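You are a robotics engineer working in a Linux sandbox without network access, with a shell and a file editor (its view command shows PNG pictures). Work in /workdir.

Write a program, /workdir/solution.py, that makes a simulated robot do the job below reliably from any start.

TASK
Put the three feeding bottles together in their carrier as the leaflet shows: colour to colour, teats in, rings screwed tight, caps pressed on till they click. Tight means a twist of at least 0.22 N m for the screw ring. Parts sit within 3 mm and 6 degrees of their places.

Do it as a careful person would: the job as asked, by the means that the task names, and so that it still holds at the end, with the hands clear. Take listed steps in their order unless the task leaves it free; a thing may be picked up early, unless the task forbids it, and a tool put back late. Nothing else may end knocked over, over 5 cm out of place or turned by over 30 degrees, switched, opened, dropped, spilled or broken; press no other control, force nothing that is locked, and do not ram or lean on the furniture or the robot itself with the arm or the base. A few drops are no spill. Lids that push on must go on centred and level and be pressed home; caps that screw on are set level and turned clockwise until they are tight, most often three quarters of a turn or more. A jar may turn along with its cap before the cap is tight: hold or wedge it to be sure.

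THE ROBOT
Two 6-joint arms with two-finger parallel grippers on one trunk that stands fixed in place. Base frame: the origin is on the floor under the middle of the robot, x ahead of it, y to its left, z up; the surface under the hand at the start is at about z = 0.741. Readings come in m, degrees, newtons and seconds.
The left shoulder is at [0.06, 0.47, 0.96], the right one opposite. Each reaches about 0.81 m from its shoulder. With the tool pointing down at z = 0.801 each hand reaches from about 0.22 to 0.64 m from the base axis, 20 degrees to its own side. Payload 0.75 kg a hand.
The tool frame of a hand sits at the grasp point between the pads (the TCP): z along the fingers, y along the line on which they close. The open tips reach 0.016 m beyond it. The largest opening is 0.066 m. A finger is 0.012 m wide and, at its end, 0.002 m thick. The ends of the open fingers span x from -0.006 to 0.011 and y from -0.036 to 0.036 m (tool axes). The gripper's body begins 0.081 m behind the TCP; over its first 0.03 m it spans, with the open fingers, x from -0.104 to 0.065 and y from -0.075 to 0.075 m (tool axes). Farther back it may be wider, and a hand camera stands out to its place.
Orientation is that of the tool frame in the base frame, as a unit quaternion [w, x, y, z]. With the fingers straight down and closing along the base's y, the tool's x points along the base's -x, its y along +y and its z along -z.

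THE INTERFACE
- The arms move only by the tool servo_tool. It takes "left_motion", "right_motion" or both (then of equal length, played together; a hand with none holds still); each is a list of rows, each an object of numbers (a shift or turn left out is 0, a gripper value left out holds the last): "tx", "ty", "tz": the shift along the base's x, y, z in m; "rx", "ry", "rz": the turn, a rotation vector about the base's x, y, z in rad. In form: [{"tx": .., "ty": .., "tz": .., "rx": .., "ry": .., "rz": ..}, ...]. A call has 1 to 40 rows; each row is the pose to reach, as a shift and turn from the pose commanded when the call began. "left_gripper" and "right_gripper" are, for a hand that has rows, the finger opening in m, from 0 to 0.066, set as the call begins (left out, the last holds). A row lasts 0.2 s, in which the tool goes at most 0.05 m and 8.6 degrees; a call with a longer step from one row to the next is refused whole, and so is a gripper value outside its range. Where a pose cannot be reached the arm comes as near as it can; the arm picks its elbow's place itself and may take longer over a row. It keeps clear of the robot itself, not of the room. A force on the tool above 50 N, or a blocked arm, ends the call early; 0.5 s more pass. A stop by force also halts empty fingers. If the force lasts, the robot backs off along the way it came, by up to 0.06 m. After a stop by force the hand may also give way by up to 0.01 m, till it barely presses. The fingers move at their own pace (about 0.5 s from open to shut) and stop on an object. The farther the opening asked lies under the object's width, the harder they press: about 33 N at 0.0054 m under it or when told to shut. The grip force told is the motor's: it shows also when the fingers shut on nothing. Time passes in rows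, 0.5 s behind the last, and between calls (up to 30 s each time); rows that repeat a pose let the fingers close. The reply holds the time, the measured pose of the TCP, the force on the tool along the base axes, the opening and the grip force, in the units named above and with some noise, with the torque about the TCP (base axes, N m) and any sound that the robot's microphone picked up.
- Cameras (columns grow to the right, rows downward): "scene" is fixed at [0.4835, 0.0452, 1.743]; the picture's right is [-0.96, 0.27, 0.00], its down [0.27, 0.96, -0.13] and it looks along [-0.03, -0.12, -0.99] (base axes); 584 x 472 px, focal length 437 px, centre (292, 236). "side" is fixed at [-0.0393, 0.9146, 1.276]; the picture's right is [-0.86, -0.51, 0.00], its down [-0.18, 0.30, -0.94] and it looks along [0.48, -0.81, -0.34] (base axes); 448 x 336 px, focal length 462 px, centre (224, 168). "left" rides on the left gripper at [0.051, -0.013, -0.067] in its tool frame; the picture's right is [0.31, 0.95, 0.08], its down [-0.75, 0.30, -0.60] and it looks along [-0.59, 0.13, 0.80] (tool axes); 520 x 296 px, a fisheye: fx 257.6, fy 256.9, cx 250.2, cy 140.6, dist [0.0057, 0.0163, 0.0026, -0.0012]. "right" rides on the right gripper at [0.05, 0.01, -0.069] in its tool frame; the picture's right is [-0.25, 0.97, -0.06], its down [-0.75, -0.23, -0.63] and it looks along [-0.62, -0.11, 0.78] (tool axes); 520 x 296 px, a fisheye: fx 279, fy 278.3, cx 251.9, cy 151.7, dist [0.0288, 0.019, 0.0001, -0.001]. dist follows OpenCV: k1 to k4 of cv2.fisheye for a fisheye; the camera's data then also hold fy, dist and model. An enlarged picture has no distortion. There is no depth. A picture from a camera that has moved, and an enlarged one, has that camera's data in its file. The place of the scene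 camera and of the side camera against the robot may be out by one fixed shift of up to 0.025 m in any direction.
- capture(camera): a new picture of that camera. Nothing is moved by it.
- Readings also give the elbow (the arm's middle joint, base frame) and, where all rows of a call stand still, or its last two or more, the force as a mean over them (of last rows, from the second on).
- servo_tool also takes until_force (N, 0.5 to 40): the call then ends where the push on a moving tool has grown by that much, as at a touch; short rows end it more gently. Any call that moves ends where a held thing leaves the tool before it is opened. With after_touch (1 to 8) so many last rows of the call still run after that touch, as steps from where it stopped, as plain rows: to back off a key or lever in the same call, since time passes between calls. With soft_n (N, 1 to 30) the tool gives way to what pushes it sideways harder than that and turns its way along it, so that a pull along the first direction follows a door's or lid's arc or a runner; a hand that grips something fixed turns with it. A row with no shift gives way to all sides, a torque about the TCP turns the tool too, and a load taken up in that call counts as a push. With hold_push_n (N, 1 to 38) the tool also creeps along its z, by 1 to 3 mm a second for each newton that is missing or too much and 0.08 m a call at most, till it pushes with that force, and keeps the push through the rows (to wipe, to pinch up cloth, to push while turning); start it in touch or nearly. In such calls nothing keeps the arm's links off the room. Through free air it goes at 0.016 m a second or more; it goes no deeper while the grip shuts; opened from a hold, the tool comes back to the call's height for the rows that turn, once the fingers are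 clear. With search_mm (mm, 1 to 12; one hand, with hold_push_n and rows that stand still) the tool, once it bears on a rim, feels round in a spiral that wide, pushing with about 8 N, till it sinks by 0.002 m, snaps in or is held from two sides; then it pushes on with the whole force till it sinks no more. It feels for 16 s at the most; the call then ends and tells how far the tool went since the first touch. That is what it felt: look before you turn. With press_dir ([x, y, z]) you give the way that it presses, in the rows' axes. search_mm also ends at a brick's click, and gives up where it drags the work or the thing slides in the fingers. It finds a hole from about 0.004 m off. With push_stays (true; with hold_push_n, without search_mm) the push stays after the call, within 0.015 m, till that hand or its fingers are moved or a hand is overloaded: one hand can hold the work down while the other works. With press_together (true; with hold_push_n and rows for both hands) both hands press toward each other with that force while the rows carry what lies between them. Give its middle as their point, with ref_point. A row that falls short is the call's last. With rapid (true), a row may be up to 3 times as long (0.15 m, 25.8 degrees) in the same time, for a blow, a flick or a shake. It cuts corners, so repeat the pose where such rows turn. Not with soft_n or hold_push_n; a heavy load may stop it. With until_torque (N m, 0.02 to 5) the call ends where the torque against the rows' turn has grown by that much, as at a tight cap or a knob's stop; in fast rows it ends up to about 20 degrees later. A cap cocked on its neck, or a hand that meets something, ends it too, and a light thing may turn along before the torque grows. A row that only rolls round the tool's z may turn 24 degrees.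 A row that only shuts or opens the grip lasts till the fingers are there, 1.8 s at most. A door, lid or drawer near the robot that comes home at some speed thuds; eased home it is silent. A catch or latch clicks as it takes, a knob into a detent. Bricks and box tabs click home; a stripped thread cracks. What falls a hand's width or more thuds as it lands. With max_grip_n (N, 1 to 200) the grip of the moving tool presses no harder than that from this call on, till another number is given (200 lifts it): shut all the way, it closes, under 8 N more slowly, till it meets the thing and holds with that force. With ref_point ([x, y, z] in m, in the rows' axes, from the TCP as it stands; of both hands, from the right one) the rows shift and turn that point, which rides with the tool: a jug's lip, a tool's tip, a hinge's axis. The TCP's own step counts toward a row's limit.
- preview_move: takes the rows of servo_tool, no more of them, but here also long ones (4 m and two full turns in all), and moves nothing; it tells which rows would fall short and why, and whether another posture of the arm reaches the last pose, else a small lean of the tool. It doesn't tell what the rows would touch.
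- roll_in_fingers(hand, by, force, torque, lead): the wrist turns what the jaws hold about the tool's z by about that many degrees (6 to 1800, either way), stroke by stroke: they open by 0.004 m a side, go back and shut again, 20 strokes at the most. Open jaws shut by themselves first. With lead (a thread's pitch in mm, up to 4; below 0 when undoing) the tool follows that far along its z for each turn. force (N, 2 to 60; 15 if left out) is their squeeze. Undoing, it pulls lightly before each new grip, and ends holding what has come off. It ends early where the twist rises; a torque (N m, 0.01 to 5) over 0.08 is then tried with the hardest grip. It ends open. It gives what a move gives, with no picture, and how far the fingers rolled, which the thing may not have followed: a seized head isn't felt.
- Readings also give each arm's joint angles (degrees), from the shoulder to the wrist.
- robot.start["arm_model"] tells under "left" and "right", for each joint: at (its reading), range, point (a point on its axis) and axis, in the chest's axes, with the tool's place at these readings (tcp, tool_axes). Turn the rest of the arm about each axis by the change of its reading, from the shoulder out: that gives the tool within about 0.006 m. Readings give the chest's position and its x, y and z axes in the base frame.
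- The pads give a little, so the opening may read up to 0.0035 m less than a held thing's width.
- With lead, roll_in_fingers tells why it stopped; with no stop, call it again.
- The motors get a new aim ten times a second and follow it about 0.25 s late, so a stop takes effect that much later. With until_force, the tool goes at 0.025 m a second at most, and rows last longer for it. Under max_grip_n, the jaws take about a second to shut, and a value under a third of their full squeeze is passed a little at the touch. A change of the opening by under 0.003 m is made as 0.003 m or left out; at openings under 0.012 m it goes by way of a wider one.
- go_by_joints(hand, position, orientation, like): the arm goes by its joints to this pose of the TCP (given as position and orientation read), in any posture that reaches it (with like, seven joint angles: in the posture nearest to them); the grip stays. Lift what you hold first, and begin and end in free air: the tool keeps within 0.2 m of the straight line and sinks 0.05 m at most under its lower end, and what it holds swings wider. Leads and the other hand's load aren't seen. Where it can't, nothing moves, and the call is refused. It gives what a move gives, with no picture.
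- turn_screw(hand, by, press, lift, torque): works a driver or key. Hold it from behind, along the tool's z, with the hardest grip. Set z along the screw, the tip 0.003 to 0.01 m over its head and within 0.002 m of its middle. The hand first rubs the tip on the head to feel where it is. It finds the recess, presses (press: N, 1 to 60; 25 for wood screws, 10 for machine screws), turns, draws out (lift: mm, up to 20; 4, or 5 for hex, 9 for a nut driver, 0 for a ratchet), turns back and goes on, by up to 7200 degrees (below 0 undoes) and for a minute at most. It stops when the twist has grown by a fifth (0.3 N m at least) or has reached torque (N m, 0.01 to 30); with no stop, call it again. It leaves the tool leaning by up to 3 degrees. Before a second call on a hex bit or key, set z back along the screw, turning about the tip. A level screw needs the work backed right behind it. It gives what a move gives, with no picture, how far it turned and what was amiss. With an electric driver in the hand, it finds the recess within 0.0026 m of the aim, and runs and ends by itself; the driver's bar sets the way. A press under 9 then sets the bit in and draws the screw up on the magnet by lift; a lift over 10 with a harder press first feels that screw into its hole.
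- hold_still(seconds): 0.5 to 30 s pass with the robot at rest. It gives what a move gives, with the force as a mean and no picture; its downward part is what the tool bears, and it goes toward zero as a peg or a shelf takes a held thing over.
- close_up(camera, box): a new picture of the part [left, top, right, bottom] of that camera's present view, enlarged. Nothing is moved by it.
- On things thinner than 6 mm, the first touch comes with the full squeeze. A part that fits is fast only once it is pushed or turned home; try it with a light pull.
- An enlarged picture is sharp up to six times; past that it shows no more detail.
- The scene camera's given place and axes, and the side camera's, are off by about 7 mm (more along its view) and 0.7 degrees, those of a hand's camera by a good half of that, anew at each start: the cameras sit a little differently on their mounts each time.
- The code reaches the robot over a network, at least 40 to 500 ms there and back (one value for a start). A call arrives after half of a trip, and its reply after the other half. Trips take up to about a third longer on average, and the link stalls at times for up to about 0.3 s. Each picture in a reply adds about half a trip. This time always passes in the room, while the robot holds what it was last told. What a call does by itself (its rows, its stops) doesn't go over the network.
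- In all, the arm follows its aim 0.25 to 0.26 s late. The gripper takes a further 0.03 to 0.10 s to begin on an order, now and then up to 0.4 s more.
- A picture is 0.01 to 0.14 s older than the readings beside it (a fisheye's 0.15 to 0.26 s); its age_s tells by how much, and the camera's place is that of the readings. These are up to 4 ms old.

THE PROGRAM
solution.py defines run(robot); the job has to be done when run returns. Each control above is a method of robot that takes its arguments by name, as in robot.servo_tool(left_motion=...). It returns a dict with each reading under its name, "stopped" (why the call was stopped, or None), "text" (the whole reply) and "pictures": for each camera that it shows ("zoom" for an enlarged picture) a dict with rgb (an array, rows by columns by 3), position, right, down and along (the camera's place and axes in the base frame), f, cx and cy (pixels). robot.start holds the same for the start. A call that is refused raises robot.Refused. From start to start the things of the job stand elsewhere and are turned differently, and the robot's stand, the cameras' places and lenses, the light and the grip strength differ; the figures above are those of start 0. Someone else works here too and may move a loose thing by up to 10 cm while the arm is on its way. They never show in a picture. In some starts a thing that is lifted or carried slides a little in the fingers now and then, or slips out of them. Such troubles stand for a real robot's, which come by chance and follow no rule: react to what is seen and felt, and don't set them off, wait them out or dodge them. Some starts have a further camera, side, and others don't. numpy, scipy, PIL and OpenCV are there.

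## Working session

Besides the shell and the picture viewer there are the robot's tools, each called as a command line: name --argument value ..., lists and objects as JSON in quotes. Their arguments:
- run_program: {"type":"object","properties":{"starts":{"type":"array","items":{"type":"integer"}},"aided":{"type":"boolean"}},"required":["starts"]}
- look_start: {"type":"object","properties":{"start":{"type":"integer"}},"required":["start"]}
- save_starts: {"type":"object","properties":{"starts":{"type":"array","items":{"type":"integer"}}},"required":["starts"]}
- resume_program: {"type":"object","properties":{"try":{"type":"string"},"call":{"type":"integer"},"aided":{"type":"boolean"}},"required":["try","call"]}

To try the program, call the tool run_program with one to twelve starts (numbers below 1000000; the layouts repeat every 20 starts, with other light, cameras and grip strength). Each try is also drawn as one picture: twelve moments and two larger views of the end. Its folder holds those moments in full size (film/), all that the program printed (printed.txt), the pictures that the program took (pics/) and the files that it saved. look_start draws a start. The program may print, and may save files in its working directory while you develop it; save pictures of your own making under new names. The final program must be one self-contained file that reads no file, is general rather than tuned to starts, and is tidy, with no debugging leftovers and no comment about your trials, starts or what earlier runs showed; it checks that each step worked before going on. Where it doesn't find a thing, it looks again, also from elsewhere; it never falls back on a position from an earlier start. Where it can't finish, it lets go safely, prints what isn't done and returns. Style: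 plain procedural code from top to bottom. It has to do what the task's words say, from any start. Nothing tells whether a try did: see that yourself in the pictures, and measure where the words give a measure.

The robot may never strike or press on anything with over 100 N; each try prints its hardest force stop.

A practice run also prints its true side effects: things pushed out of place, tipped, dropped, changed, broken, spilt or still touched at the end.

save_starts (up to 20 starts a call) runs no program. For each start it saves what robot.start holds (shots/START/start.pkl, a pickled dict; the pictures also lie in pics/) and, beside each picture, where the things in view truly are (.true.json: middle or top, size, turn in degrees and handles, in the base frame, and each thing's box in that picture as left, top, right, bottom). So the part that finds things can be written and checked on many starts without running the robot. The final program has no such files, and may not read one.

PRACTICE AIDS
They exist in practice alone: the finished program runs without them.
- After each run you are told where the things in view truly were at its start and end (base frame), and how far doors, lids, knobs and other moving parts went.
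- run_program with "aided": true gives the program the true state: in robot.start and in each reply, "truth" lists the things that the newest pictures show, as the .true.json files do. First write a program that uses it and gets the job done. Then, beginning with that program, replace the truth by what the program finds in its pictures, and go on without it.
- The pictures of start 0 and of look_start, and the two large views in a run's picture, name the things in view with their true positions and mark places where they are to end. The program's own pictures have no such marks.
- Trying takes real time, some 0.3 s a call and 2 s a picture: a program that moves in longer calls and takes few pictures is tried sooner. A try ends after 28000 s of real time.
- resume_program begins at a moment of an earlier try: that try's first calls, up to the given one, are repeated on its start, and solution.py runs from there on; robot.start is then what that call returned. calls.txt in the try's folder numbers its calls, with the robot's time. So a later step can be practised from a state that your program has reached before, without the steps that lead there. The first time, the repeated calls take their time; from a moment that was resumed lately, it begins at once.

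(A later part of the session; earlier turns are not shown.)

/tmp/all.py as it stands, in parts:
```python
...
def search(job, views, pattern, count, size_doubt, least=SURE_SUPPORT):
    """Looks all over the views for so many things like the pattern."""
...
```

```bash
cd /workdir && ls && diff <(sed -n '/^def draw_out/,/^def /p' src/p8_hands.py) <(sed -n '/^def draw_out/,/^def /p' src_bak8/p8_hands.py); sed -n '/^def draw_out/,/^def /p' src/p8_hands.py
```

```text
__pycache__
dev
final_v1.py
final_v2.py
mk.sh
pics
runs
sb.sh
shots
snaps
solution.py
src
src_bak1
src_bak2
src_bak3
src_bak4
src_bak5
src_bak6
src_bak7
src_bak8
start0
v
2,8c2,5
<     """Draws the held part out by the shortest way while the stand overhangs it; with a firm grip and twisting it
<     to and fro, as it may be jammed there."""
<     tool, place, stand = tool_now(job, arm), arm.held.pose[:3, 3], stand_under(job, arm)
<     outward = ALL_ROUND[distance_to_thing(job, stand, place + 0.05 * (ALL_ROUND[:, :3, 0] + Z)).argmax(), :3, 0]
<     twists = turn(Z, np.sign(joints_now(job, arm)[5]) * np.array([12, 0, 12, 0]) * DEG)
<     for way in np.arange(6, 31, 2) * MM:
<         if distance_to_thing(job, stand, skin_points(job, [arm.held]) + 0.03 * Z).min() < 2 * MM:
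---
>     """Draws the held part out slantwise while the stand overhangs it; with a firm grip, as it may be jammed there."""
>     tool, outward = tool_now(job, arm), np.sign(arm.shoulder) * [1, 1, 0]
>     for way in np.arange(8, 27, 2) * MM:
>         if distance_to_thing(job, stand_under(job, arm), skin_points(job, [arm.held]) + 0.03 * Z).min() < 2 * MM:
10c7
<             go(job, arm, shift(place + way * outward) @ twists @ shift(-place) @ tool, 2 * CREEP)
---
>             go(job, arm, [shift(way * outward) @ tool], CREEP / 2)
def draw_out(job, arm):
    """Draws the held part out by the shortest way while the stand overhangs it; with a firm grip and twisting it
    to and fro, as it may be jammed there."""
    tool, place, stand = tool_now(job, arm), arm.held.pose[:3, 3], stand_under(job, arm)
    outward = ALL_ROUND[distance_to_thing(job, stand, place + 0.05 * (ALL_ROUND[:, :3, 0] + Z)).argmax(), :3, 0]
    twists = turn(Z, np.sign(joints_now(job, arm)[5]) * np.array([12, 0, 12, 0]) * DEG)
    for way in np.arange(6, 31, 2) * MM:
        if distance_to_thing(job, stand, skin_points(job, [arm.held]) + 0.03 * Z).min() < 2 * MM:
            set_gap(job, arm, 0)
            go(job, arm, shift(place + way * outward) @ twists @ shift(-place) @ tool, 2 * CREEP)
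            note_move(job, arm, tool)  #D


def pick_up(job, part):
```

```bash
cd /workdir && wc -l src/*.py && cat src/p8_hands.py
```

```text
   301 src/p1_base.py
   214 src/p2_shapes.py
   155 src/p3_fit.py
   222 src/p4_survey.py
    90 src/p5_calib.py
   345 src/p6_plan.py
   170 src/p7_find.py
   461 src/p8_hands.py
    98 src/p9_job.py
  2056 total


# ---------------------------------------------------------------- picking and placing

CREEP = 7 * MM
TOUCH, SURE_TOUCH, FIRM_TOUCH = 3.5, 6, 10
# Heights in mm over its place from which a part is lowered, at which it is looked at once more, and when it is down.
ENTRIES = {"bottle": (62, 38, 6), "teat": (40, 16, 4), "ring": (52, 16, 3.5), "cap": (44, 16, 2.8)}
# Between which of its heights, in mm, a part has to be held to be put on.
HOLD_HEIGHTS = {"bottle": (45, 78), "teat": (22, 48), "ring": (0, 25), "cap": (3, 30)}


def descend(job, arm, goal, enough=0.0):
    """Lowers the tool in short steps, each of which also works off most of the sideways miss that the joints'
    friction leaves, for as long as the tool follows. Returns how far above the goal it ends."""
    way = (tool_now(job, arm) - goal)[2, 3]
    if way > 22 * MM or arm.lagging[1] <= 0:
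        go(job, arm, [raised(goal, min(10 * MM, 0.6 * way))], CREEP)
    ordered = (tool_now(job, arm) - goal)[2, 3]
    for _ in range(15):
        miss = ((tool_now(job, arm) - goal) @ (arm.hold if arm.held else shift(PAD)))[:3, 3]
        note_step_down(job, arm, miss)  #D
        push = job.reading[arm.side + "_wrist_force"][2]
        if push < TOUCH:
            ordered = max(ordered, miss[2] - 3 * MM)
        drop = min(5 * MM, miss[2], ordered + 3 * MM, ordered + 7 * MM - miss[2])
        if drop < 1 * MM or push > (FIRM_TOUCH if miss[2] > enough else SURE_TOUCH):
            break
        ordered -= drop
        if servo(job, arm, [np.r_[np.clip(-0.7 * miss[:2], -1.5 * MM, 1.5 * MM), -drop, 0, 0, 0]])["stopped"]:
            raise Setback(f"the {arm.side} arm was stopped: {job.reading['stopped']}")
    print()  #D
    return miss[2]


def sink(job, arm, goal, enough):
    """Lowers the held part, and circles and twists it where it catches on a rim; tells whether it got low enough."""
    phases = np.linspace(0, 4 * np.pi, 17)[1:]
    circles = np.minimum(2 * np.sin(phases / 4), 1)[:, None] * turn(Z, phases)[:, :3, 0]
    left = descend(job, arm, goal, 0.8 * enough)
    for size in (2, 4):
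        if left > enough:
            tool, pivot = tool_now(job, arm), shift(arm.held.pose[:3, 3])
            twists = pivot @ turn(Z, size * DEG * np.sin(1.5 * phases)) @ inv(pivot)
            servo(job, arm, steps_from(tool, shift(size * MM * circles) @ twists @ tool))
            left = (tool_now(job, arm) - goal)[2, 3]
            print('      wriggled %.1f -> %.1f' % ((tool - goal)[2, 3] * 1000, left * 1000))  #D
    return left <= enough


def close_on(job, arm, thing, width):
    grip = GRIPS[thing.kind]
    set_gap(job, arm, 0, grip.force)
    print('      gap %.1f force %.0f' % (gap_now(job, arm) * 1000, job.reading[arm.side + '_grip_force']))  #D
    if not grip.least < gap_now(job, arm) < width + 5 * MM:
        thing.tumbled = bool(thing.pocket) and not thing.aboard
        raise Setback(f"the fingers shut to {gap_now(job, arm) / MM:.0f} mm at the {name_of(thing)}")


def settle_attitude(job, part):
    """Looks from three sides at a part that may have tumbled, and keeps the attitude that fits the views best."""
    middle, views = middle_of(job, part), list(sidelong_looks(job, part))
    poses = resting(job, part, any_attitude(part.kind))
    offsets = (middle - apply(poses, job.size * part.shape.height / 2 * Z[None])[:, 0]) * [1, 1, 0]
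    poses = [part.pose, *shift(offsets + floor_at(job, middle[None]) * Z) @ poses]
    for keep in (8, 1):
        fits = []
        for part.pose in poses:
            supports = [refit(job, view, [part], shift(middle_of(job, part)), [3, 3, 4, 9, 9, 9]) for view in views]
            fits.append(Record(support=sum(supports), pose=part.pose))
        poses = [best.pose for best in sorted(fits, key=lambda best: -best.support)[:keep]]
    print('      attitudes', sorted([(round(float(p.support) / 3, 2), round(lean(p.pose) / DEG), round(bearing(p.pose[:3, 2]) / DEG)) for p in fits])[::-1][:6])  #D
    part.pose, part.tumbled = poses[0], False


def look_at_loose(job, view, thing):
    if thing.aboard or lean(thing.pose) > 0.1 * DEG:
        doubts = [3, 3, 1, 3, 3, 5], [8, 8, 8, 3, 3, 3], [6, 6, 5, 15, 15, 15]
    else:
        doubts = [3, 3, 0, 0, 0, 5 * thing.shape.angular], [6, 6, 0, 0, 0, 10 * thing.shape.angular]
    support = refit(job, view, [thing], shift(middle_of(job, thing)), *doubts)
    if support < LEAST_SUPPORT[thing.kind] or skin_points(job, [thing])[:, 2].min() < -5 * MM:
        job.false_finds = job.false_finds[-2:] + [copy_of(thing, thing.pose)]
        thing.aboard, thing.tumbled = False, thing is not job.carrier
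        raise Setback(f"the {name_of(thing)} isn't where it was")


def drawn_back(job, tool, thing):
    """The tool pose from which the fingers go round a thing, and to which they leave it."""
    depth = PAD[2] - apply(inv(tool), skin_points(job, [thing]))[:, 2].min()
    return tool @ shift(-np.clip(depth + 0.02, 0.04, 0.06) * Z)


def aim_at(job, arm, thing, tool):
    """Looks at a thing, and moves the tool pose that is to grip it by as much as the thing is seen to be off."""
    hold = inv(tool) @ thing.pose
    look_at_loose(job, hand_view(job, arm), thing)
    if not thing.shape.angular:
        thing.pose = thing.pose @ turn(Z, bearing((inv(thing.pose) @ tool @ hold)[:3, 0]))
    return thing.pose @ inv(hold)


def come_near(job, arm, thing, tool):
    """Opens the hand and takes it to a good viewpoint near a grasp; returns the grasp as the look corrects it."""
    opening = opening_for(arm.width)
    travel(job, arm, viewpoint(job, arm, drawn_back(job, tool, thing) @ shift(0.02 * Z), thing, opening), opening)
    return aim_at(job, arm, thing, tool)


def close_in(job, arm, thing, tool):
    """Looks once more at a thing, brings the fingers round it and grips it."""
    hold = inv(tool) @ thing.pose
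    go(job, arm, [drawn_back(job, tool, thing)], 2 * CREEP)
    if sight_share(job, arm, tool_now(job, arm)[None], thing, gap_now(job, arm))[0] > 0.4:
        tool = aim_at(job, arm, thing, tool)
    go(job, arm, [tool @ shift(-0.022 * Z)], 2 * CREEP)
    move(job, arm, [tool], CREEP, until_force=20)
    note_move(job, arm, tool)  #D
    if norm((tool_now(job, arm) - tool)[:3, 3]) > 7 * MM:
        raise Setback(f"the {arm.side} hand stopped short of the {name_of(thing)}")
    close_on(job, arm, thing, arm.width)
    arm.held, arm.hold = thing, inv(tool_now(job, arm)) @ thing.pose
    arm.hold[1, 3] = hold[1, 3]


def take_hold(job, thing, target):
    """Grips a thing, if possible in such a way that it can be brought to the target; returns the arm that holds it."""
    if thing.tumbled:
        settle_attitude(job, thing)
    arm, tool = plan_grasp(job, thing, target)
    make_way_for(job, arm)
    close_in(job, arm, thing, come_near(job, arm, thing, tool))
    return arm


def draw_out(job, arm):
    """Draws the held part out by the shortest way while the stand overhangs it; with a firm grip and twisting it
    to and fro, as it may be jammed there."""
    tool, place, stand = tool_now(job, arm), arm.held.pose[:3, 3], stand_under(job, arm)
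    outward = ALL_ROUND[distance_to_thing(job, stand, place + 0.05 * (ALL_ROUND[:, :3, 0] + Z)).argmax(), :3, 0]
    twists = turn(Z, np.sign(joints_now(job, arm)[5]) * np.array([12, 0, 12, 0]) * DEG)
    for way in np.arange(6, 31, 2) * MM:
        if distance_to_thing(job, stand, skin_points(job, [arm.held]) + 0.03 * Z).min() < 2 * MM:
            set_gap(job, arm, 0)
            go(job, arm, shift(place + way * outward) @ twists @ shift(-place) @ tool, 2 * CREEP)
            note_move(job, arm, tool)  #D


def pick_up(job, part):
    arm = take_hold(job, part, seat_of(job, part))
    rise = ENTRIES[part.kind][0] * MM if part.aboard else 0.03
    part.aboard, part.turned, part.twists, job.sounds = False, 0.0, [0.0], ""
    draw_out(job, arm)
    go(job, arm, [raised(tool_now(job, arm), rise)], 2 * CREEP)
    return arm


def release(job, arm):
    relax(job, arm)
    thing, arm.held = arm.held, None
    set_gap(job, arm, opening_for(arm.width))
    go(job, arm, [drawn_back(job, tool_now(job, arm), thing)], 2 * CREEP)


def fit_hold(job, view):
    """Fits how the held thing sits in the fingers, which squeeze it if it is soft; tells whether the view shows it."""
    arm = view.arm
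    tool, thing = tool_now(job, arm), arm.held
    squeeze, bulge = (min(view.gap / arm.width + 0.04, 1), [3, 5]) if GRIPS[thing.kind].soft else (1, [])
    between_pads = tool @ shift(PAD) @ turn(Y, np.arctan2(arm.hold[0, 2], arm.hold[2, 2]))
    gripped = inv(between_pads) @ tool @ arm.hold
    thing.pose = between_pads @ np.diag([1, squeeze, 1, 1]) @ gripped
    doubts = [1, 0.7, 1, 1, 2, 0.5, *bulge], [4, 0.7, 5, 1, 4, 0.5, *bulge], [6, 1, 8, 4, 20, 8, *bulge]
    seen = refit(job, view, [thing], between_pads, *doubts) > LEAST_SUPPORT[thing.kind]
    if seen:
        arm.hold = inv(tool) @ unstretched(thing.pose @ inv(gripped)) @ gripped
    thing.pose = tool @ arm.hold
    return seen


def look_at_hold(job, arm):
    """Checks how the held thing sits, and returns the view. What can't be made out twice running is set down."""
    view, thing = hand_view(job, arm), arm.held
    if view.gap < GRIPS[thing.kind].least:
        raise Setback(f"the {name_of(thing)} has left the fingers")
    if not fit_hold(job, view):
        if thing.tumbled:
            set_down(job, arm)
        thing.tumbled = True
        raise Setback(f"the {name_of(thing)} doesn't sit in the fingers as it should")
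    thing.tumbled = False
    return view


def look_at_seat(job, view, part):
    """Fits the carrier, and then what stands in the part's pocket, as far as the view shows them clearly."""
    if shows(job, view, job.carrier) and align_carrier(job, view) < FAIR_SUPPORT:
        raise Setback("the carrier isn't where it was")
    stack = [other for other in cargo(job) if other.pocket == part.pocket]
    if any(shows(job, view, other) for other in stack):
        poses = [other.pose for other in stack]
        support = refit(job, view, stack, stack[0].pose, [1.3, 1.3, 0.7, 0.4, 0.4, 0])
        for line in outlines(job, view, stack[-1:], 80):
            find_edges(job, view, line, 4)
            print('      top %.2f share %.2f' % (line.support, line.share))  #D
            if line.share > 0.5 and line.support < 0.7 * FAIR_SUPPORT:
                line.thing.done = False
                raise Setback(f"the {name_of(line.thing)} isn't where it was")
        if support < SURE_SUPPORT:
            set_poses(stack, poses)


def plan_placing(job, arm):
    """The easiest tool pose that has the held part on its place."""
    part, grip = arm.held, GRIPS[arm.held.kind]
    tools = seat_of(job, part) @ grip.spins @ inv(arm.hold)
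    plan = best_of(job, arm, tools, np.minimum(strain(arm, raised(tools, 0.05)), 2), opening_for(arm.width),
                   [job.carrier, *stack_under(job, part)])
    print('   place cost %.2f' % plan.cost, (joints_for(arm, plan.tool) / DEG).round())  #D
    return plan


def set_down(job, arm):
    """Sets the held part down on a free spot of the table."""
    part, target = arm.held, plan_rest(job, arm)
    print('   set down at', (target[:3, 3] * 1000).round(), 'lean %.0f' % (lean(target) / DEG))  #D
    make_way_for(job, arm)
    travel(job, arm, raised(target, 0.04) @ inv(arm.hold))
    descend(job, arm, raised(target, -2 * MM) @ inv(arm.hold))
    release(job, arm)
    part.pose, part.tumbled = shift((part.pose - target)[:3, 3] * [1, 1, 0]) @ target, bool(lean(target) > DEG)


def hand_over(job, giver):
    """Turns a ring or cap the right way up by passing it to the other hand."""
    part, taker = giver.held, other_arm(job, giver)
    giving, taking = plan_handover(job, giver)
    hold, taker.width = inv(taking) @ giving @ giver.hold, giver.width
    make_way_for(job, giver)
    travel(job, giver, giving)
    things = job.things
    job.things = things + fingers(job, tool_now(job, giver), gap_now(job, giver))
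    close_in(job, taker, part, come_near(job, taker, part, part.pose @ inv(hold)))
    job.things = things
    release(job, giver)
    park(job, giver)


def is_held_right(job, arm):
    """Whether the hand, as it holds a part, can put it on its place without the fingers being in the way."""
    lowest, highest = HOLD_HEIGHTS[arm.held.kind]
    return (lowest < (inv(arm.hold) @ shift(PAD))[2, 3] / job.size / MM < highest
            and not too_steep(arm.held, np.pi - lean(arm.hold)) and plan_placing(job, arm).cost < 5)


def fetch(job, part):
    """Gets a part into a hand such that it can be put on; that may take a handover, or setting it down."""
    for arm in job.arms:
        if arm.held not in (None, part):
            set_down(job, arm)
    for _ in range(5):
        arm = next((arm for arm in job.arms if arm.held), None) or pick_up(job, part)
        look_at_hold(job, arm)
        if is_held_right(job, arm):
            return arm
        if part.kind in ("ring", "cap") and lean(arm.hold) < 135 * DEG and other_arm(job, arm).mounted:
            hand_over(job, arm)
        else:
            set_down(job, arm)
    raise Setback(f"the {name_of(part)} can't be gripped the right way")


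def lower_to_seat(job, arm, part):
    """Lowers the held part, guided by a look from afar and one from close by; tells whether it came right down."""
    entry, near, down = np.array(ENTRIES[part.kind]) * MM
    under = [job.carrier, *stack_under(job, part)]
    spin = inv(seat_of(job, part)) @ plan_placing(job, arm).tool @ arm.hold

    def over(height):
        return raised(seat_of(job, part), height) @ spin @ inv(arm.hold)

    travel(job, arm, viewpoint(job, arm, over(entry - 0.03), under[-1], gap_now(job, arm)))
    look_at_seat(job, look_at_hold(job, arm), part)
    travel(job, arm, over(entry))
    if descend(job, arm, over(near)) > 6 * MM:
        raise Setback(f"the {name_of(part)} meets something above its place")
    look_at_seat(job, look_at_hold(job, arm), part)
    if part.kind != "bottle" or sink(job, arm, over(near / 2), 3 * MM):
        sink(job, arm, over(-1 * MM), down)
    lowest = tool_now(job, arm)[2, 3]
    relax(job, arm)
    fit_hold(job, hand_view(job, arm))
    miss = inv(seat_of(job, part)) @ raised(part.pose, min(lowest - tool_now(job, arm)[2, 3], 0))
    print('      down', (miss[:3, 3] * 1000).round(1), 'lean %.1f' % (lean(miss) / DEG))  #D
    if clicked(job) or miss[2, 3] < down and lean(miss) < 6 * DEG:
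        return True
    go(job, arm, [raised(tool_now(job, arm), entry - miss[2, 3])], CREEP)
    return False


def put_on(job, arm, part):
    """Sets the held part into its pocket or on its bottle."""
    make_way_for(job, arm)
    if not lower_to_seat(job, arm, part):
        set_down(job, arm)
        raise Setback(f"the {name_of(part)} doesn't go down to its place")
    release(job, arm)
    part.aboard, part.pose = True, seat_of(job, part)


def looks_at_top(job, arm, part):
    """Views of a part that is aboard: from where the hand is, and then from three sides."""
    make_way_for(job, arm)
    tool = tool_now(job, arm)
    top = point_of(job, part, part.shape.height)
    if norm(tool[:3, 3] - top) > 0.08:
        tool = upright_over(arm, top, 0)
    travel(job, arm, viewpoint(job, arm, shift(top - tool[:3, 3]) @ tool @ shift(-PAD), part, WIDE_OPEN), WIDE_OPEN)
    yield hand_view(job, arm)
    yield from sidelong_looks(job, part)


def shows_aboard(job, view, part):
    """Fits a part near its place and tells whether it is there. An empty neck has much of a teat's outline,
    so a teat's colour counts too."""
    part.pose = place_of(job, part)
    if shows(job, view, job.carrier) and align_carrier(job, view) < 0.7 * FAIR_SUPPORT:
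        raise Setback("the carrier isn't where it was")
    support = refit(job, view, [part], shift(middle_of(job, part)),
                    [2, 2, 2, 3, 3, 2], [3, 3, 3, 8, 8, 3], [5, 5, 5, 15, 15, 5])
    if part.kind == "teat":
        own, *others = (colour_match(job, view, part, colour) for colour in (part.colour, *COLOURS))
        print('      teat score %.2f' % (support + 0.02 * min(own - max(others), 8)))  #D
        return support + 0.02 * min(own - max(others), 8) > GOOD_SUPPORT
    return support > LEAST_SUPPORT[part.kind]


def sits_right(job, arm, part):
    """Looks whether a part that is aboard sits centred, far enough down and level; a cap's dome shows no lean."""
    if not any(shows_aboard(job, view, part) for view in looks_at_top(job, arm, part)):
        part.aboard, part.tumbled = False, True
        raise Setback(f"the {name_of(part)} isn't on its place")
    miss = shift(-job.size * part.shape.height / 2 * Z) @ inv(seat_of(job, part)) @ shift(middle_of(job, part))
    print('      miss', (miss[:3, 3] * 1000).round(1), 'lean %.1f' % (lean(part.pose) / DEG))  #D
    return norm(miss[:2, 3]) < 3 * MM and miss[2, 3] < 3 * MM and (part.kind == "cap" or lean(part.pose) < 6 * DEG)


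def bring_carrier_near(job):
    """Slides the carrier to where the hands can work on all three pockets. It is too heavy to lift."""
    way = slide_way(job)
    arm = take_hold(job, job.carrier, way[-1])
    for stretch in np.split(way, 3):
        go(job, arm, stretch @ inv(arm.hold), 2 * CREEP)
        note_move(job, arm, stretch[-1] @ inv(arm.hold), true_of(job, job.carrier))  #D
    release(job, arm)


# ---------------------------------------------------------------- screwing and pressing

ROLL_LIMIT = 166 * DEG
LEAST_TURN = 270 * DEG
# Twists as the wrist reads them, which is about 0.04 N m more than the ring gets.
SNUG_TWIST, SURE_TWIST, TIGHT_TWIST = 0.16, 0.3, 0.38


def upright_over(arm, point, roll):
    """The tool straight down, with its fingertips round a point and its last joint at this roll."""
    tool = shift(point + PAD[2] * Z) @ turn(Y, np.pi)
    return tool @ turn(Z, roll - joints_for(arm, tool)[5])


def upright_arm(job, part):
    """The arm that comes straight down on a part most easily; one that is there already is preferred."""
    top = point_of(job, part, 0.06)
    return min(ready_arms(job),
               key=lambda arm: reach_cost(arm, top, [0]) + 0.5 * norm(tool_now(job, arm)[:3, 3] - top))


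def bear_down(job, arm, axis, push, by=0.0):
    """Pushes down along a vertical axis while turning clockwise by an angle; returns how far the hand has turned."""
    roll = joints_now(job, arm)[5]
    by = min(by, ROLL_LIMIT - roll)
    height = tool_now(job, arm)[2, 3] - PAD[2] - THREAD_PITCH * by / (360 * DEG)
    go(job, arm, [upright_over(arm, np.r_[axis[:2], height], roll + by)], push=push)
    note_move(job, arm, upright_over(arm, axis, joints_now(job, arm)[5]), 'push %d roll %.0f' % (push, joints_now(job, arm)[5] / DEG))  #D
    return joints_now(job, arm)[5] - roll


def is_tight(ring):
    """Whether the last two readings of the twist are well beyond what is asked, or many of them surely so."""
    return sum(ring.twists[-2:]) > 2 * TIGHT_TWIST or sum(ring.twists[-8:]) > 8 * SURE_TWIST


def overrun(job, arm):
    """How much farther than intended the tool's command has run ahead of it; only changes of this mean anything."""
    return arm.ordered - forward(arm, joints_now(job, arm) + arm.lead)[:3, 3]


def turn_ring(job, arm, ring, axis):
    """One stroke with the gripped ring. As the twist grows the steps shorten, and the hand bears down harder
    so that the carrier doesn't turn along. Sideways the hand gives way, so as not to tip the carrier."""
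    gap, unstrained = gap_now(job, arm), overrun(job, arm)
    while joints_now(job, arm)[5] < ROLL_LIMIT - 5 * DEG and not is_tight(ring):
        snug = sum(twist > SNUG_TWIST for twist in ring.twists[-5:])
        step = 3 if snug else 10 if ring.turned > LEAST_TURN else 30
        ring.turned += bear_down(job, arm, axis - 0.4 * (overrun(job, arm) - unstrained), 7 + 3 * snug, step * DEG)
        ring.twists.append(job.reading[arm.side + "_torque"][2])
        ring.pose = place_of(job, ring)
        if norm(tool_now(job, arm)[:3, 3] - PAD[2] * Z - axis) > 7 * MM or gap_now(job, arm) < gap - 2.5 * MM:
            break


def screw_tight(job, ring):
    """Screws a ring down, stroke by stroke, until the twist shows that it is tight."""
    arm = upright_arm(job, ring)
    make_way_for(job, arm)
    travel(job, arm, upright_over(arm, point_of(job, ring, 0.055), -ROLL_LIMIT), WIDE_OPEN)
    for _ in range(6):
        look_at_seat(job, hand_view(job, arm), ring)
        axis = point_of(job, ring, 8 * MM)
        if descend(job, arm, upright_over(arm, axis, -ROLL_LIMIT)) > 4 * MM:
            raise Setback(f"the fingers don't get down round the {name_of(ring)}")
        close_on(job, arm, ring, 2 * job.size * ring.shape.radius)
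        turn_ring(job, arm, ring, axis)
        relax(job, arm)
        set_gap(job, arm, WIDE_OPEN)
        print('      turned %.0f' % (ring.turned / DEG), true_of(job, ring))  #D
        if is_tight(ring):
            break
        go(job, arm, [upright_over(arm, axis + 10 * MM * Z, -ROLL_LIMIT)])
    go(job, arm, [raised(tool_now(job, arm), 0.045)], 2 * CREEP)
    if not is_tight(ring):
        ring.turned = 0.0
        raise Setback(f"the {name_of(ring)} turns without getting tight")
    if ring.turned < LEAST_TURN:
        ring.twists = [0.0]
        raise Setback(f"the {name_of(ring)} sticks after only {ring.turned / DEG:.0f} degrees")


def press_home(job, cap):
    """Presses on a cap's top with the fingertips, harder and harder, until it clicks."""
    arm = upright_arm(job, cap)
    make_way_for(job, arm)
    roll = joints_now(job, arm)[5]
    travel(job, arm, upright_over(arm, point_of(job, cap, cap.shape.height + 0.025), roll), WIDE_OPEN)
    look_at_seat(job, hand_view(job, arm), cap)
    axis = point_of(job, cap, cap.shape.height) - PAD[0] * tool_now(job, arm)[:3, 0]
    set_gap(job, arm, 0.013)
    descend(job, arm, upright_over(arm, axis + 2 * MM * Z, roll))
    for push in range(6, 42, 5):
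        bear_down(job, arm, axis, push)
        if clicked(job):
            break
    relax(job, arm)
    go(job, arm, [raised(tool_now(job, arm), 0.02)], 2 * CREEP)
    if not clicked(job) or not sits_right(job, arm, cap):
        raise Setback(f"the {name_of(cap)} hasn't clicked home")


def clicked(job):
    return "snap" in job.sounds or "click" in job.sounds
```

```bash
cd /workdir && python3 - <<'E'
import re
a=open('src/p8_hands.py').read(); b=open('src_bak8/p8_hands.py').read()
pat=r'def draw_out\(.*?\n\n\n'
new=re.search(pat,b,re.S).group(0)
a=re.sub(pat,lambda m:new,a,count=1,flags=re.S)
open('src/p8_hands.py','w').write(a)
E
cat src/p9_job.py; cat src/p1_base.py
```

```text
# ---------------------------------------------------------------- the job

MOST_SETBACKS = 24


def make_job(robot):
    job = Record(robot=robot, reading=robot.start, chance=np.random.default_rng(0), sounds="", retries=0,
                 arms=[make_arm(robot.start, side) for side in ("left", "right")],
                 errors=np.zeros(36), size=1.0, views=[], calibrations=[], things=[], trays=[], false_finds=[],
                 leaflet=np.zeros((0, 3)), carrier=make_thing("carrier", "white", None),
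                 parts=[make_thing(kind, PLAIN.get(kind, colour), None, colour)
                        for kind, colour in product(("bottle", "teat", "ring", "cap"), COLOURS)])
    job.arms[0].errors, job.arms[1].errors, job.scene_errors = np.split(job.errors, [15, 30])
    return job


def fit_part(job, part):
    """Puts one part on its place and makes it fast. One that is nowhere on the table may have fallen on its place."""
    if part not in job.things:
        part.pose, part.aboard, part.tumbled = seat_of(job, part), True, False
        job.things.append(part)
    if not (part.aboard and (part.turned or clicked(job) or sits_right(job, upright_arm(job, part), part))):
        arm = fetch(job, part)
        put_on(job, arm, part)
        if not sits_right(job, arm, part):
            raise Setback(f"the {name_of(part)} sits askew")
    part.pose = place_of(job, part)
    if part.kind == "ring" and not is_tight(part):
        screw_tight(job, part)
        survey(job)
    if part.kind == "cap":
        press_home(job, part)
    part.done, job.sounds, job.retries = True, "", 0


def work(job):
    """Finds the things and does what is left to do, in the leaflet's order."""
    if OVERLOOKS not in job.calibrations:
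        calibrate(job, survey(job), OVERLOOKS)
    views = survey(job)
    if CARRIER_LOOKS not in job.calibrations:
        note_step(job, 'carrier')  #D
        for bearable in (0.5, 0.7, 1):
            if work_cost(job, job.carrier.pose[None])[0] > bearable:
                bring_carrier_near(job)
                views = survey(job)
        calibrate(job, views, CARRIER_LOOKS)
    for part in job.parts:
        if not part.done:
            note_step(job, name_of(part))  #D
            fit_part(job, part)


def back_off(job):
    """Takes the hands out of touch; a hand keeps a thing only if its fingers still show that it is there."""
    for arm in job.arms:
        if arm.held is job.carrier:
            arm.held = None
        tool = tool_now(job, arm)
        if tool[2, 3] < 0.2:
            relax(job, arm)
            if not arm.held:
                set_gap(job, arm, min(gap_now(job, arm) + 0.02, WIDE_OPEN))
            move(job, arm, [within_reach(arm, raised(tool, 0.04))], 2 * CREEP)
        job.reading = job.robot.hold_still(seconds=1)
        if arm.held and gap_now(job, arm) < GRIPS[arm.held.kind].least:
            job.things = [thing for thing in job.things if thing is not arm.held]
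            arm.held.tumbled, arm.held = True, None


def let_go(job):
    """Puts down what the hands still hold, and takes them clear."""
    for arm in job.arms:
        try:
            if arm.held:
                set_down(job, arm)
            park(job, arm)
        except (Setback, job.robot.Refused) as setback:
            print(f"While clearing the {arm.side} hand: {setback}")


def run(robot):
    job = make_job(robot)
    job = resume(job)  #D
    for _ in range(MOST_SETBACKS):
        try:
            work(job)
            break
        except (Setback, robot.Refused) as setback:
            print(f"Setback: {setback}")
            if note_setback(job): break  #D
            job.retries += 1
            back_off(job)
    let_go(job)
    undone = [name_of(part) for part in job.parts if not part.done]
    print("Not done: " + ", ".join(undone) if undone else "All three bottles are put together.")
"""Puts three feeding bottles together in their carrier: bottles, teats, screw rings, caps.

Poses are 4 x 4 matrices in the table's frame: the base's axes, with heights counted from the table top.
Where the arms and cameras truly stand in that frame is measured from the pictures.
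"""

from itertools import permutations, product
from types import SimpleNamespace as Record

import cv2
import numpy as np
from numpy.linalg import inv, norm
from scipy.spatial.transform import Rotation

X, Y, Z = np.eye(3)
MM = 0.001
DEG = np.pi / 180
ROUGH_BASE = -0.741 * Z

# The joints: how far each trails its command, how well the force reading tells that, and its sag per m of reach.
JOINTS = [0, 1, 3, 4, 5, 6]
JOINT_LAG = np.array([0.14, 0.78, 0.38, 0.13, 0.18, 0.19]) * DEG
JOINT_LAG_DOUBT = np.array([0.4, 0.35, 0.25, 0.2, 0.2, 0.5]) * DEG
JOINT_REVERSAL = np.array([0.04, 0.12, 0.1, 0.1, 0.1, 0.1]) * DEG
JOINT_SAG = np.array([0.0, -2.4, -0.7, 0.0, 0.0, 0.0]) * DEG
FREE_STIFFNESS = np.array([80.0, 90.0, 90.0, 40.0, 40.0, 15.0])
LOADED_STIFFNESS = np.array([300.0, 330.0, 550.0, 100.0, 100.0, 15.0])

# Where the fingertips bear on a thing, in the tool's frame.
PAD = np.array([3, 0, 13]) * MM
WIDE_OPEN = 0.066
SHOULDER_ROOM = 0.155
LONGEST_ROW = (0.047, 8.3 * DEG)


class Setback(Exception):
    """A step didn't work; its text tells what was seen or felt."""


# ---------------------------------------------------------------- poses

def shift(offset):
    """The pose (or poses) that shifts by the offset."""
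    offset = np.asarray(offset, float)
    pose = np.tile(np.eye(4), offset.shape[:-1] + (1, 1))
    pose[..., :3, 3] = offset
    return pose


def turn(axis, angle=1.0):
    """The pose (or poses) that turns by the rotation vector axis * angle."""
    vector = np.asarray(angle, float)[..., None] * axis
    pose = shift(np.zeros(vector.shape))
    pose[..., :3, :3] = Rotation.from_rotvec(vector.reshape(-1, 3)).as_matrix().reshape(vector.shape + (3,))
    return pose


def twist(values):
    """The pose (or poses) from a shift, a rotation vector and, where given, stretches along x, y and z."""
    pose = shift(values[..., :3]) @ turn(values[..., 3:6])
    pose[..., :values.shape[-1] - 6] *= 1 + values[..., None, 6:]
    return pose


def unstretched(pose):
    return pose / np.r_[norm(pose[:3, :3], axis=0), 1]


def untwist(pose):
    return np.concatenate([pose[..., :3, 3], Rotation.from_matrix(pose[..., :3, :3]).as_rotvec()], -1)


def apply(pose, points):
    """Points (n x 3) as moved by a pose, or by each of several poses."""
    return points @ np.swapaxes(pose[..., :3, :3], -1, -2) + pose[..., None, :3, 3]


def raised(pose, height):
    return shift(height * Z) @ pose


def lean(pose):
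    """The angle between a pose's z axis and the vertical."""
    return np.arccos(np.clip(pose[..., 2, 2], -1, 1))


def bearing(vector):
    return np.arctan2(vector[..., 1], vector[..., 0])


def on_the_table(pose):
    return shift(pose[:3, 3] * [1, 1, 0]) @ turn(Z, bearing(pose[:3, 0]))


def dot(first, second):
    return np.einsum("...i,...i", first, second)


def unit(vectors):
    return vectors / norm(vectors, axis=-1, keepdims=True)


def grid(*values):
    """Every combination of the values, as one flat array for each argument."""
    return [axis.ravel() for axis in np.meshgrid(*values, indexing="ij")]


# ---------------------------------------------------------------- arms

def read_pose(reading, side):
    pose = shift(reading[side + "_position"])
    pose[:3, :3] = Rotation.from_quat(np.roll(reading[side + "_orientation"], -1)).as_matrix()
    return pose


def told_camera_pose(picture):
    pose = shift(picture["position"])
    axes = np.column_stack([picture["right"], picture["down"], picture["along"]])
    pose[:3, :3] = Rotation.from_matrix(axes).as_matrix()
    return pose


def make_arm(start, side):
    """An arm's measures. Its errors are: six joint offsets, the base's shift, the camera's shift and turn."""
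    model = start["arm_model"][side]
    _, shoulder, elbow, _, wrist, _ = np.array(model["point"])[JOINTS]
    upper = elbow - shoulder
    outward = turn(Z, bearing(wrist - shoulder))[:3, 0]
    return Record(
        side=side, shoulder=shoulder + start["chest position"],
        upper=norm(upper), fore=norm(wrist - elbow), hand=norm(model["tcp"] - wrist),
        crook=np.arctan2(upper @ outward, upper[2]) - model["at"][1] * DEG,
        limits=np.array(model["range"])[JOINTS] * DEG,
        mount=inv(read_pose(start, side)) @ told_camera_pose(start["pictures"][side]),
        errors=None, mounted=False, lagging=np.zeros(6), lead=np.zeros(6), ordered=np.zeros(3),
        held=None, hold=None, width=0.0)


def forward(arm, joints):
    q = np.moveaxis(joints, -1, 0)
    return (shift(arm.shoulder) @ turn(Z, q[0]) @ turn(Y, q[1] + arm.crook) @ shift(arm.upper * Z)
            @ turn(Y, q[2] - arm.crook) @ shift(arm.fore * Z)
            @ turn(Z, q[3]) @ turn(Y, q[4]) @ turn(Z, q[5]) @ shift(arm.hand * Z))


def backward(arm, pose):
    wrist = pose[..., :3, 3] - arm.hand * pose[..., :3, 2] - arm.shoulder
    cosine = ((wrist ** 2).sum(-1) - arm.upper ** 2 - arm.fore ** 2) / (2 * arm.upper * arm.fore)
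    bend = np.arccos(np.clip(cosine, -1, np.cos(6 * DEG)))
    pitch = (np.arctan2(norm(wrist[..., :2], axis=-1), wrist[..., 2])
             - np.arctan2(arm.fore * np.sin(bend), arm.upper + arm.fore * np.cos(bend)))
    rest = inv(turn(Z, bearing(wrist)) @ turn(Y, pitch + bend)) @ pose
    return np.stack([bearing(wrist), pitch - arm.crook, bend + arm.crook, bearing(rest[..., :3, 2]),
                     lean(rest), np.arctan2(rest[..., 2, 1], -rest[..., 2, 0])], -1)


def true_pose(arm, joints):
    """Where the tool truly is at these joint readings."""
    return shift(ROUGH_BASE + arm.errors[6:9]) @ forward(arm, joints + arm.errors[:6])


def joints_for(arm, pose):
    """The joint readings at which the tool truly has this pose."""
    return backward(arm, shift(-ROUGH_BASE - arm.errors[6:9]) @ pose) - arm.errors[:6]


def joints_now(job, arm):
    return backward(arm, read_pose(job.reading, arm.side))


def tool_now(job, arm):
    return true_pose(arm, joints_now(job, arm))


def other_arm(job, arm):
    return job.arms[arm.side == "left"]


def gap_now(job, arm):
    return job.reading[arm.side + "_finger_gap"]


def wrist_reach(arm, joints):
    """How far the wrist is from the shoulder, seen from above."""
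    return arm.upper * np.sin(joints[..., 1] + arm.crook) + arm.fore * np.sin(joints[..., 1] + joints[..., 2])


def strain(arm, pose):
    """How awkward a tool pose is: 0 when easy, 1 with the arm nearly straight; infinite out of reach, and with the
    wrist over or behind the shoulder."""
    joints = joints_for(arm, pose)
    bend = joints[..., 2] - arm.crook
    within = ((joints > arm.limits[:, 0] + 1.5 * DEG) & (joints < arm.limits[:, 1] - 1.5 * DEG)).all(-1)
    ahead = (abs(joints[..., 0]) < 105 * DEG) & (wrist_reach(arm, joints) > 0.12)
    usable = within & ahead & (bend > 22 * DEG) & (bend < 152 * DEG) & (joints[..., 4] > 15 * DEG)
    return np.where(usable, np.clip((62 * DEG - bend) / (40 * DEG), 0, 1) ** 2, np.inf)


# ---------------------------------------------------------------- moving

def servo(job, arm, steps, gap=None, **options):
    """One servo_tool call; each step is a shift and a rotation vector from the commanded pose."""
    names = ("tx", "ty", "tz", "rx", "ry", "rz")
    options[arm.side + "_motion"] = [dict(zip(names, map(float, step))) for step in steps]
    if gap is not None:
        options[arm.side + "_gripper"] = float(gap)
    job.reading = job.robot.servo_tool(**options)
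    job.sounds += job.reading.get("heard") or ""
    arm.ordered = arm.ordered + steps[-1][:3]
    if arm.held:
        pose = tool_now(job, arm) @ arm.hold
        arm.held.pose = on_the_table(pose) if arm.held is job.carrier else pose
    return job.reading


def lead_under(arm, joints, point, wrench):
    """How far the joints' command is ahead of them when they bear a force and torque at a point of the tool."""
    poses = forward(arm, joints + 1e-5 * np.eye(7, 6)) @ shift(point)
    lead = -(steps_from(poses[6], poses[:6]) / 1e-5) @ wrench / FREE_STIFFNESS
    free = np.clip(lead, -1.5 * JOINT_LAG, 1.5 * JOINT_LAG)
    return free + (lead - free) * FREE_STIFFNESS / LOADED_STIFFNESS


def command_lead(job, arm, joints):
    """How far the joints' command is ahead of them now, from their last movement and the motors' torque."""
    force = job.reading.get(arm.side + "_mean force", job.reading[arm.side + "_wrist_force"])
    felt = lead_under(arm, joints, -arm.hand * Z, np.concatenate([force, job.reading[arm.side + "_torque"]]))
    return np.clip(arm.lead, felt - JOINT_LAG_DOUBT, felt + JOINT_LAG_DOUBT)


def steps_from(origin, poses):
    """Shifts and rotation vectors, in base axes, that lead from one pose to others."""
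    steps = untwist(poses @ inv(origin))
    steps[..., :3] = poses[..., :3, 3] - origin[..., :3, 3]
    return steps


def path_through(arm, corners, pace):
    """Tool poses along straight lines through the corners, but round the shoulder, one a row, easing in and out."""
    corners = np.array(corners)
    joints = joints_for(arm, corners)
    legs = steps_from(corners[:-1], corners[1:])
    swing = np.maximum(norm(legs[:, 3:], axis=1), abs(np.diff(joints[:, 5])))
    marks = np.cumsum(np.r_[0, np.maximum(norm(legs[:, :3], axis=1), 0.28 * swing) + 1e-6])
    way = [marks[-1]]
    while way[0] > 0:
        way.insert(0, way[0] - min(pace, 1 * MM + 1.2 * (marks[-1] - way[0]), 8 * MM + 0.5 * way[0]))
    between = np.column_stack([np.interp(way[1:], marks, column) for column in np.c_[joints, corners[:, :3, 3]].T])
    path = true_pose(arm, between[:, :6])
    outward = (between[:, 6:] - arm.shoulder) * [1, 1, 0]
    path[:, :3, 3] = between[:, 6:] + outward * np.maximum(SHOULDER_ROOM / norm(outward, axis=1)[:, None] - 1, 0)
    return path


def commanded_poses(arm, commands):
    return forward(arm, commands + np.outer(wrist_reach(arm, commands), JOINT_SAG))


def rows_between(arm, first, last):
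    """The joints' commands that lead from one to another, in steps that are short enough for a row each."""
    commands = np.array([first, last])
    while True:
        poses = commanded_poses(arm, commands)
        if (norm(steps_from(poses[:-1], poses[1:]).reshape(-1, 2, 3), axis=-1) < LONGEST_ROW).all():
            return commands[1:]
        commands = np.linspace(first, last, len(commands) + 1)


def move(job, arm, goals, pace=0.04, push=0.0, **options):
    """Takes the tool through the goals, leading each joint by its lag. False if the move was stopped."""
    joints = joints_now(job, arm)
    commands = [joints + command_lead(job, arm, joints)]
    pushing = lead_under(arm, joints, PAD, np.r_[push * Z, 0, 0, 0])
    for target in joints_for(arm, path_through(arm, [true_pose(arm, joints), *goals], pace)):
        arm.lagging = np.clip(arm.lagging + (target - joints) / JOINT_REVERSAL, -1, 1)
        joints = target
        arm.lead = np.where(abs(pushing) > JOINT_LAG, pushing, arm.lagging * JOINT_LAG)
        commands.extend(rows_between(arm, commands[-1], target + arm.lead))
    poses = commanded_poses(arm, np.array(commands + commands[-1:]))
    for first in range(0, len(poses) - 1, 40):
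        if servo(job, arm, steps_from(poses[first], poses[first + 1:first + 41]), **options)["stopped"]:
            arm.lagging = arm.lead = np.zeros(6)
            return False
    return True


def go(job, arm, goals, pace=0.04, **options):
    """A move that has to run to its end."""
    if not move(job, arm, goals, pace, **options):
        raise Setback(f"the {arm.side} arm was stopped: {job.reading['stopped']}")


def relax(job, arm):
    """Takes the strain out of an arm that is in touch with something, so that it won't spring when it lets go."""
    joints = joints_now(job, arm)
    servo(job, arm, [steps_from(forward(arm, joints + command_lead(job, arm, joints)), forward(arm, joints))])
    arm.lagging = arm.lead = np.zeros(6)


def set_gap(job, arm, gap, force=200):
    servo(job, arm, np.zeros((1, 6)), gap, max_grip_n=force)
```

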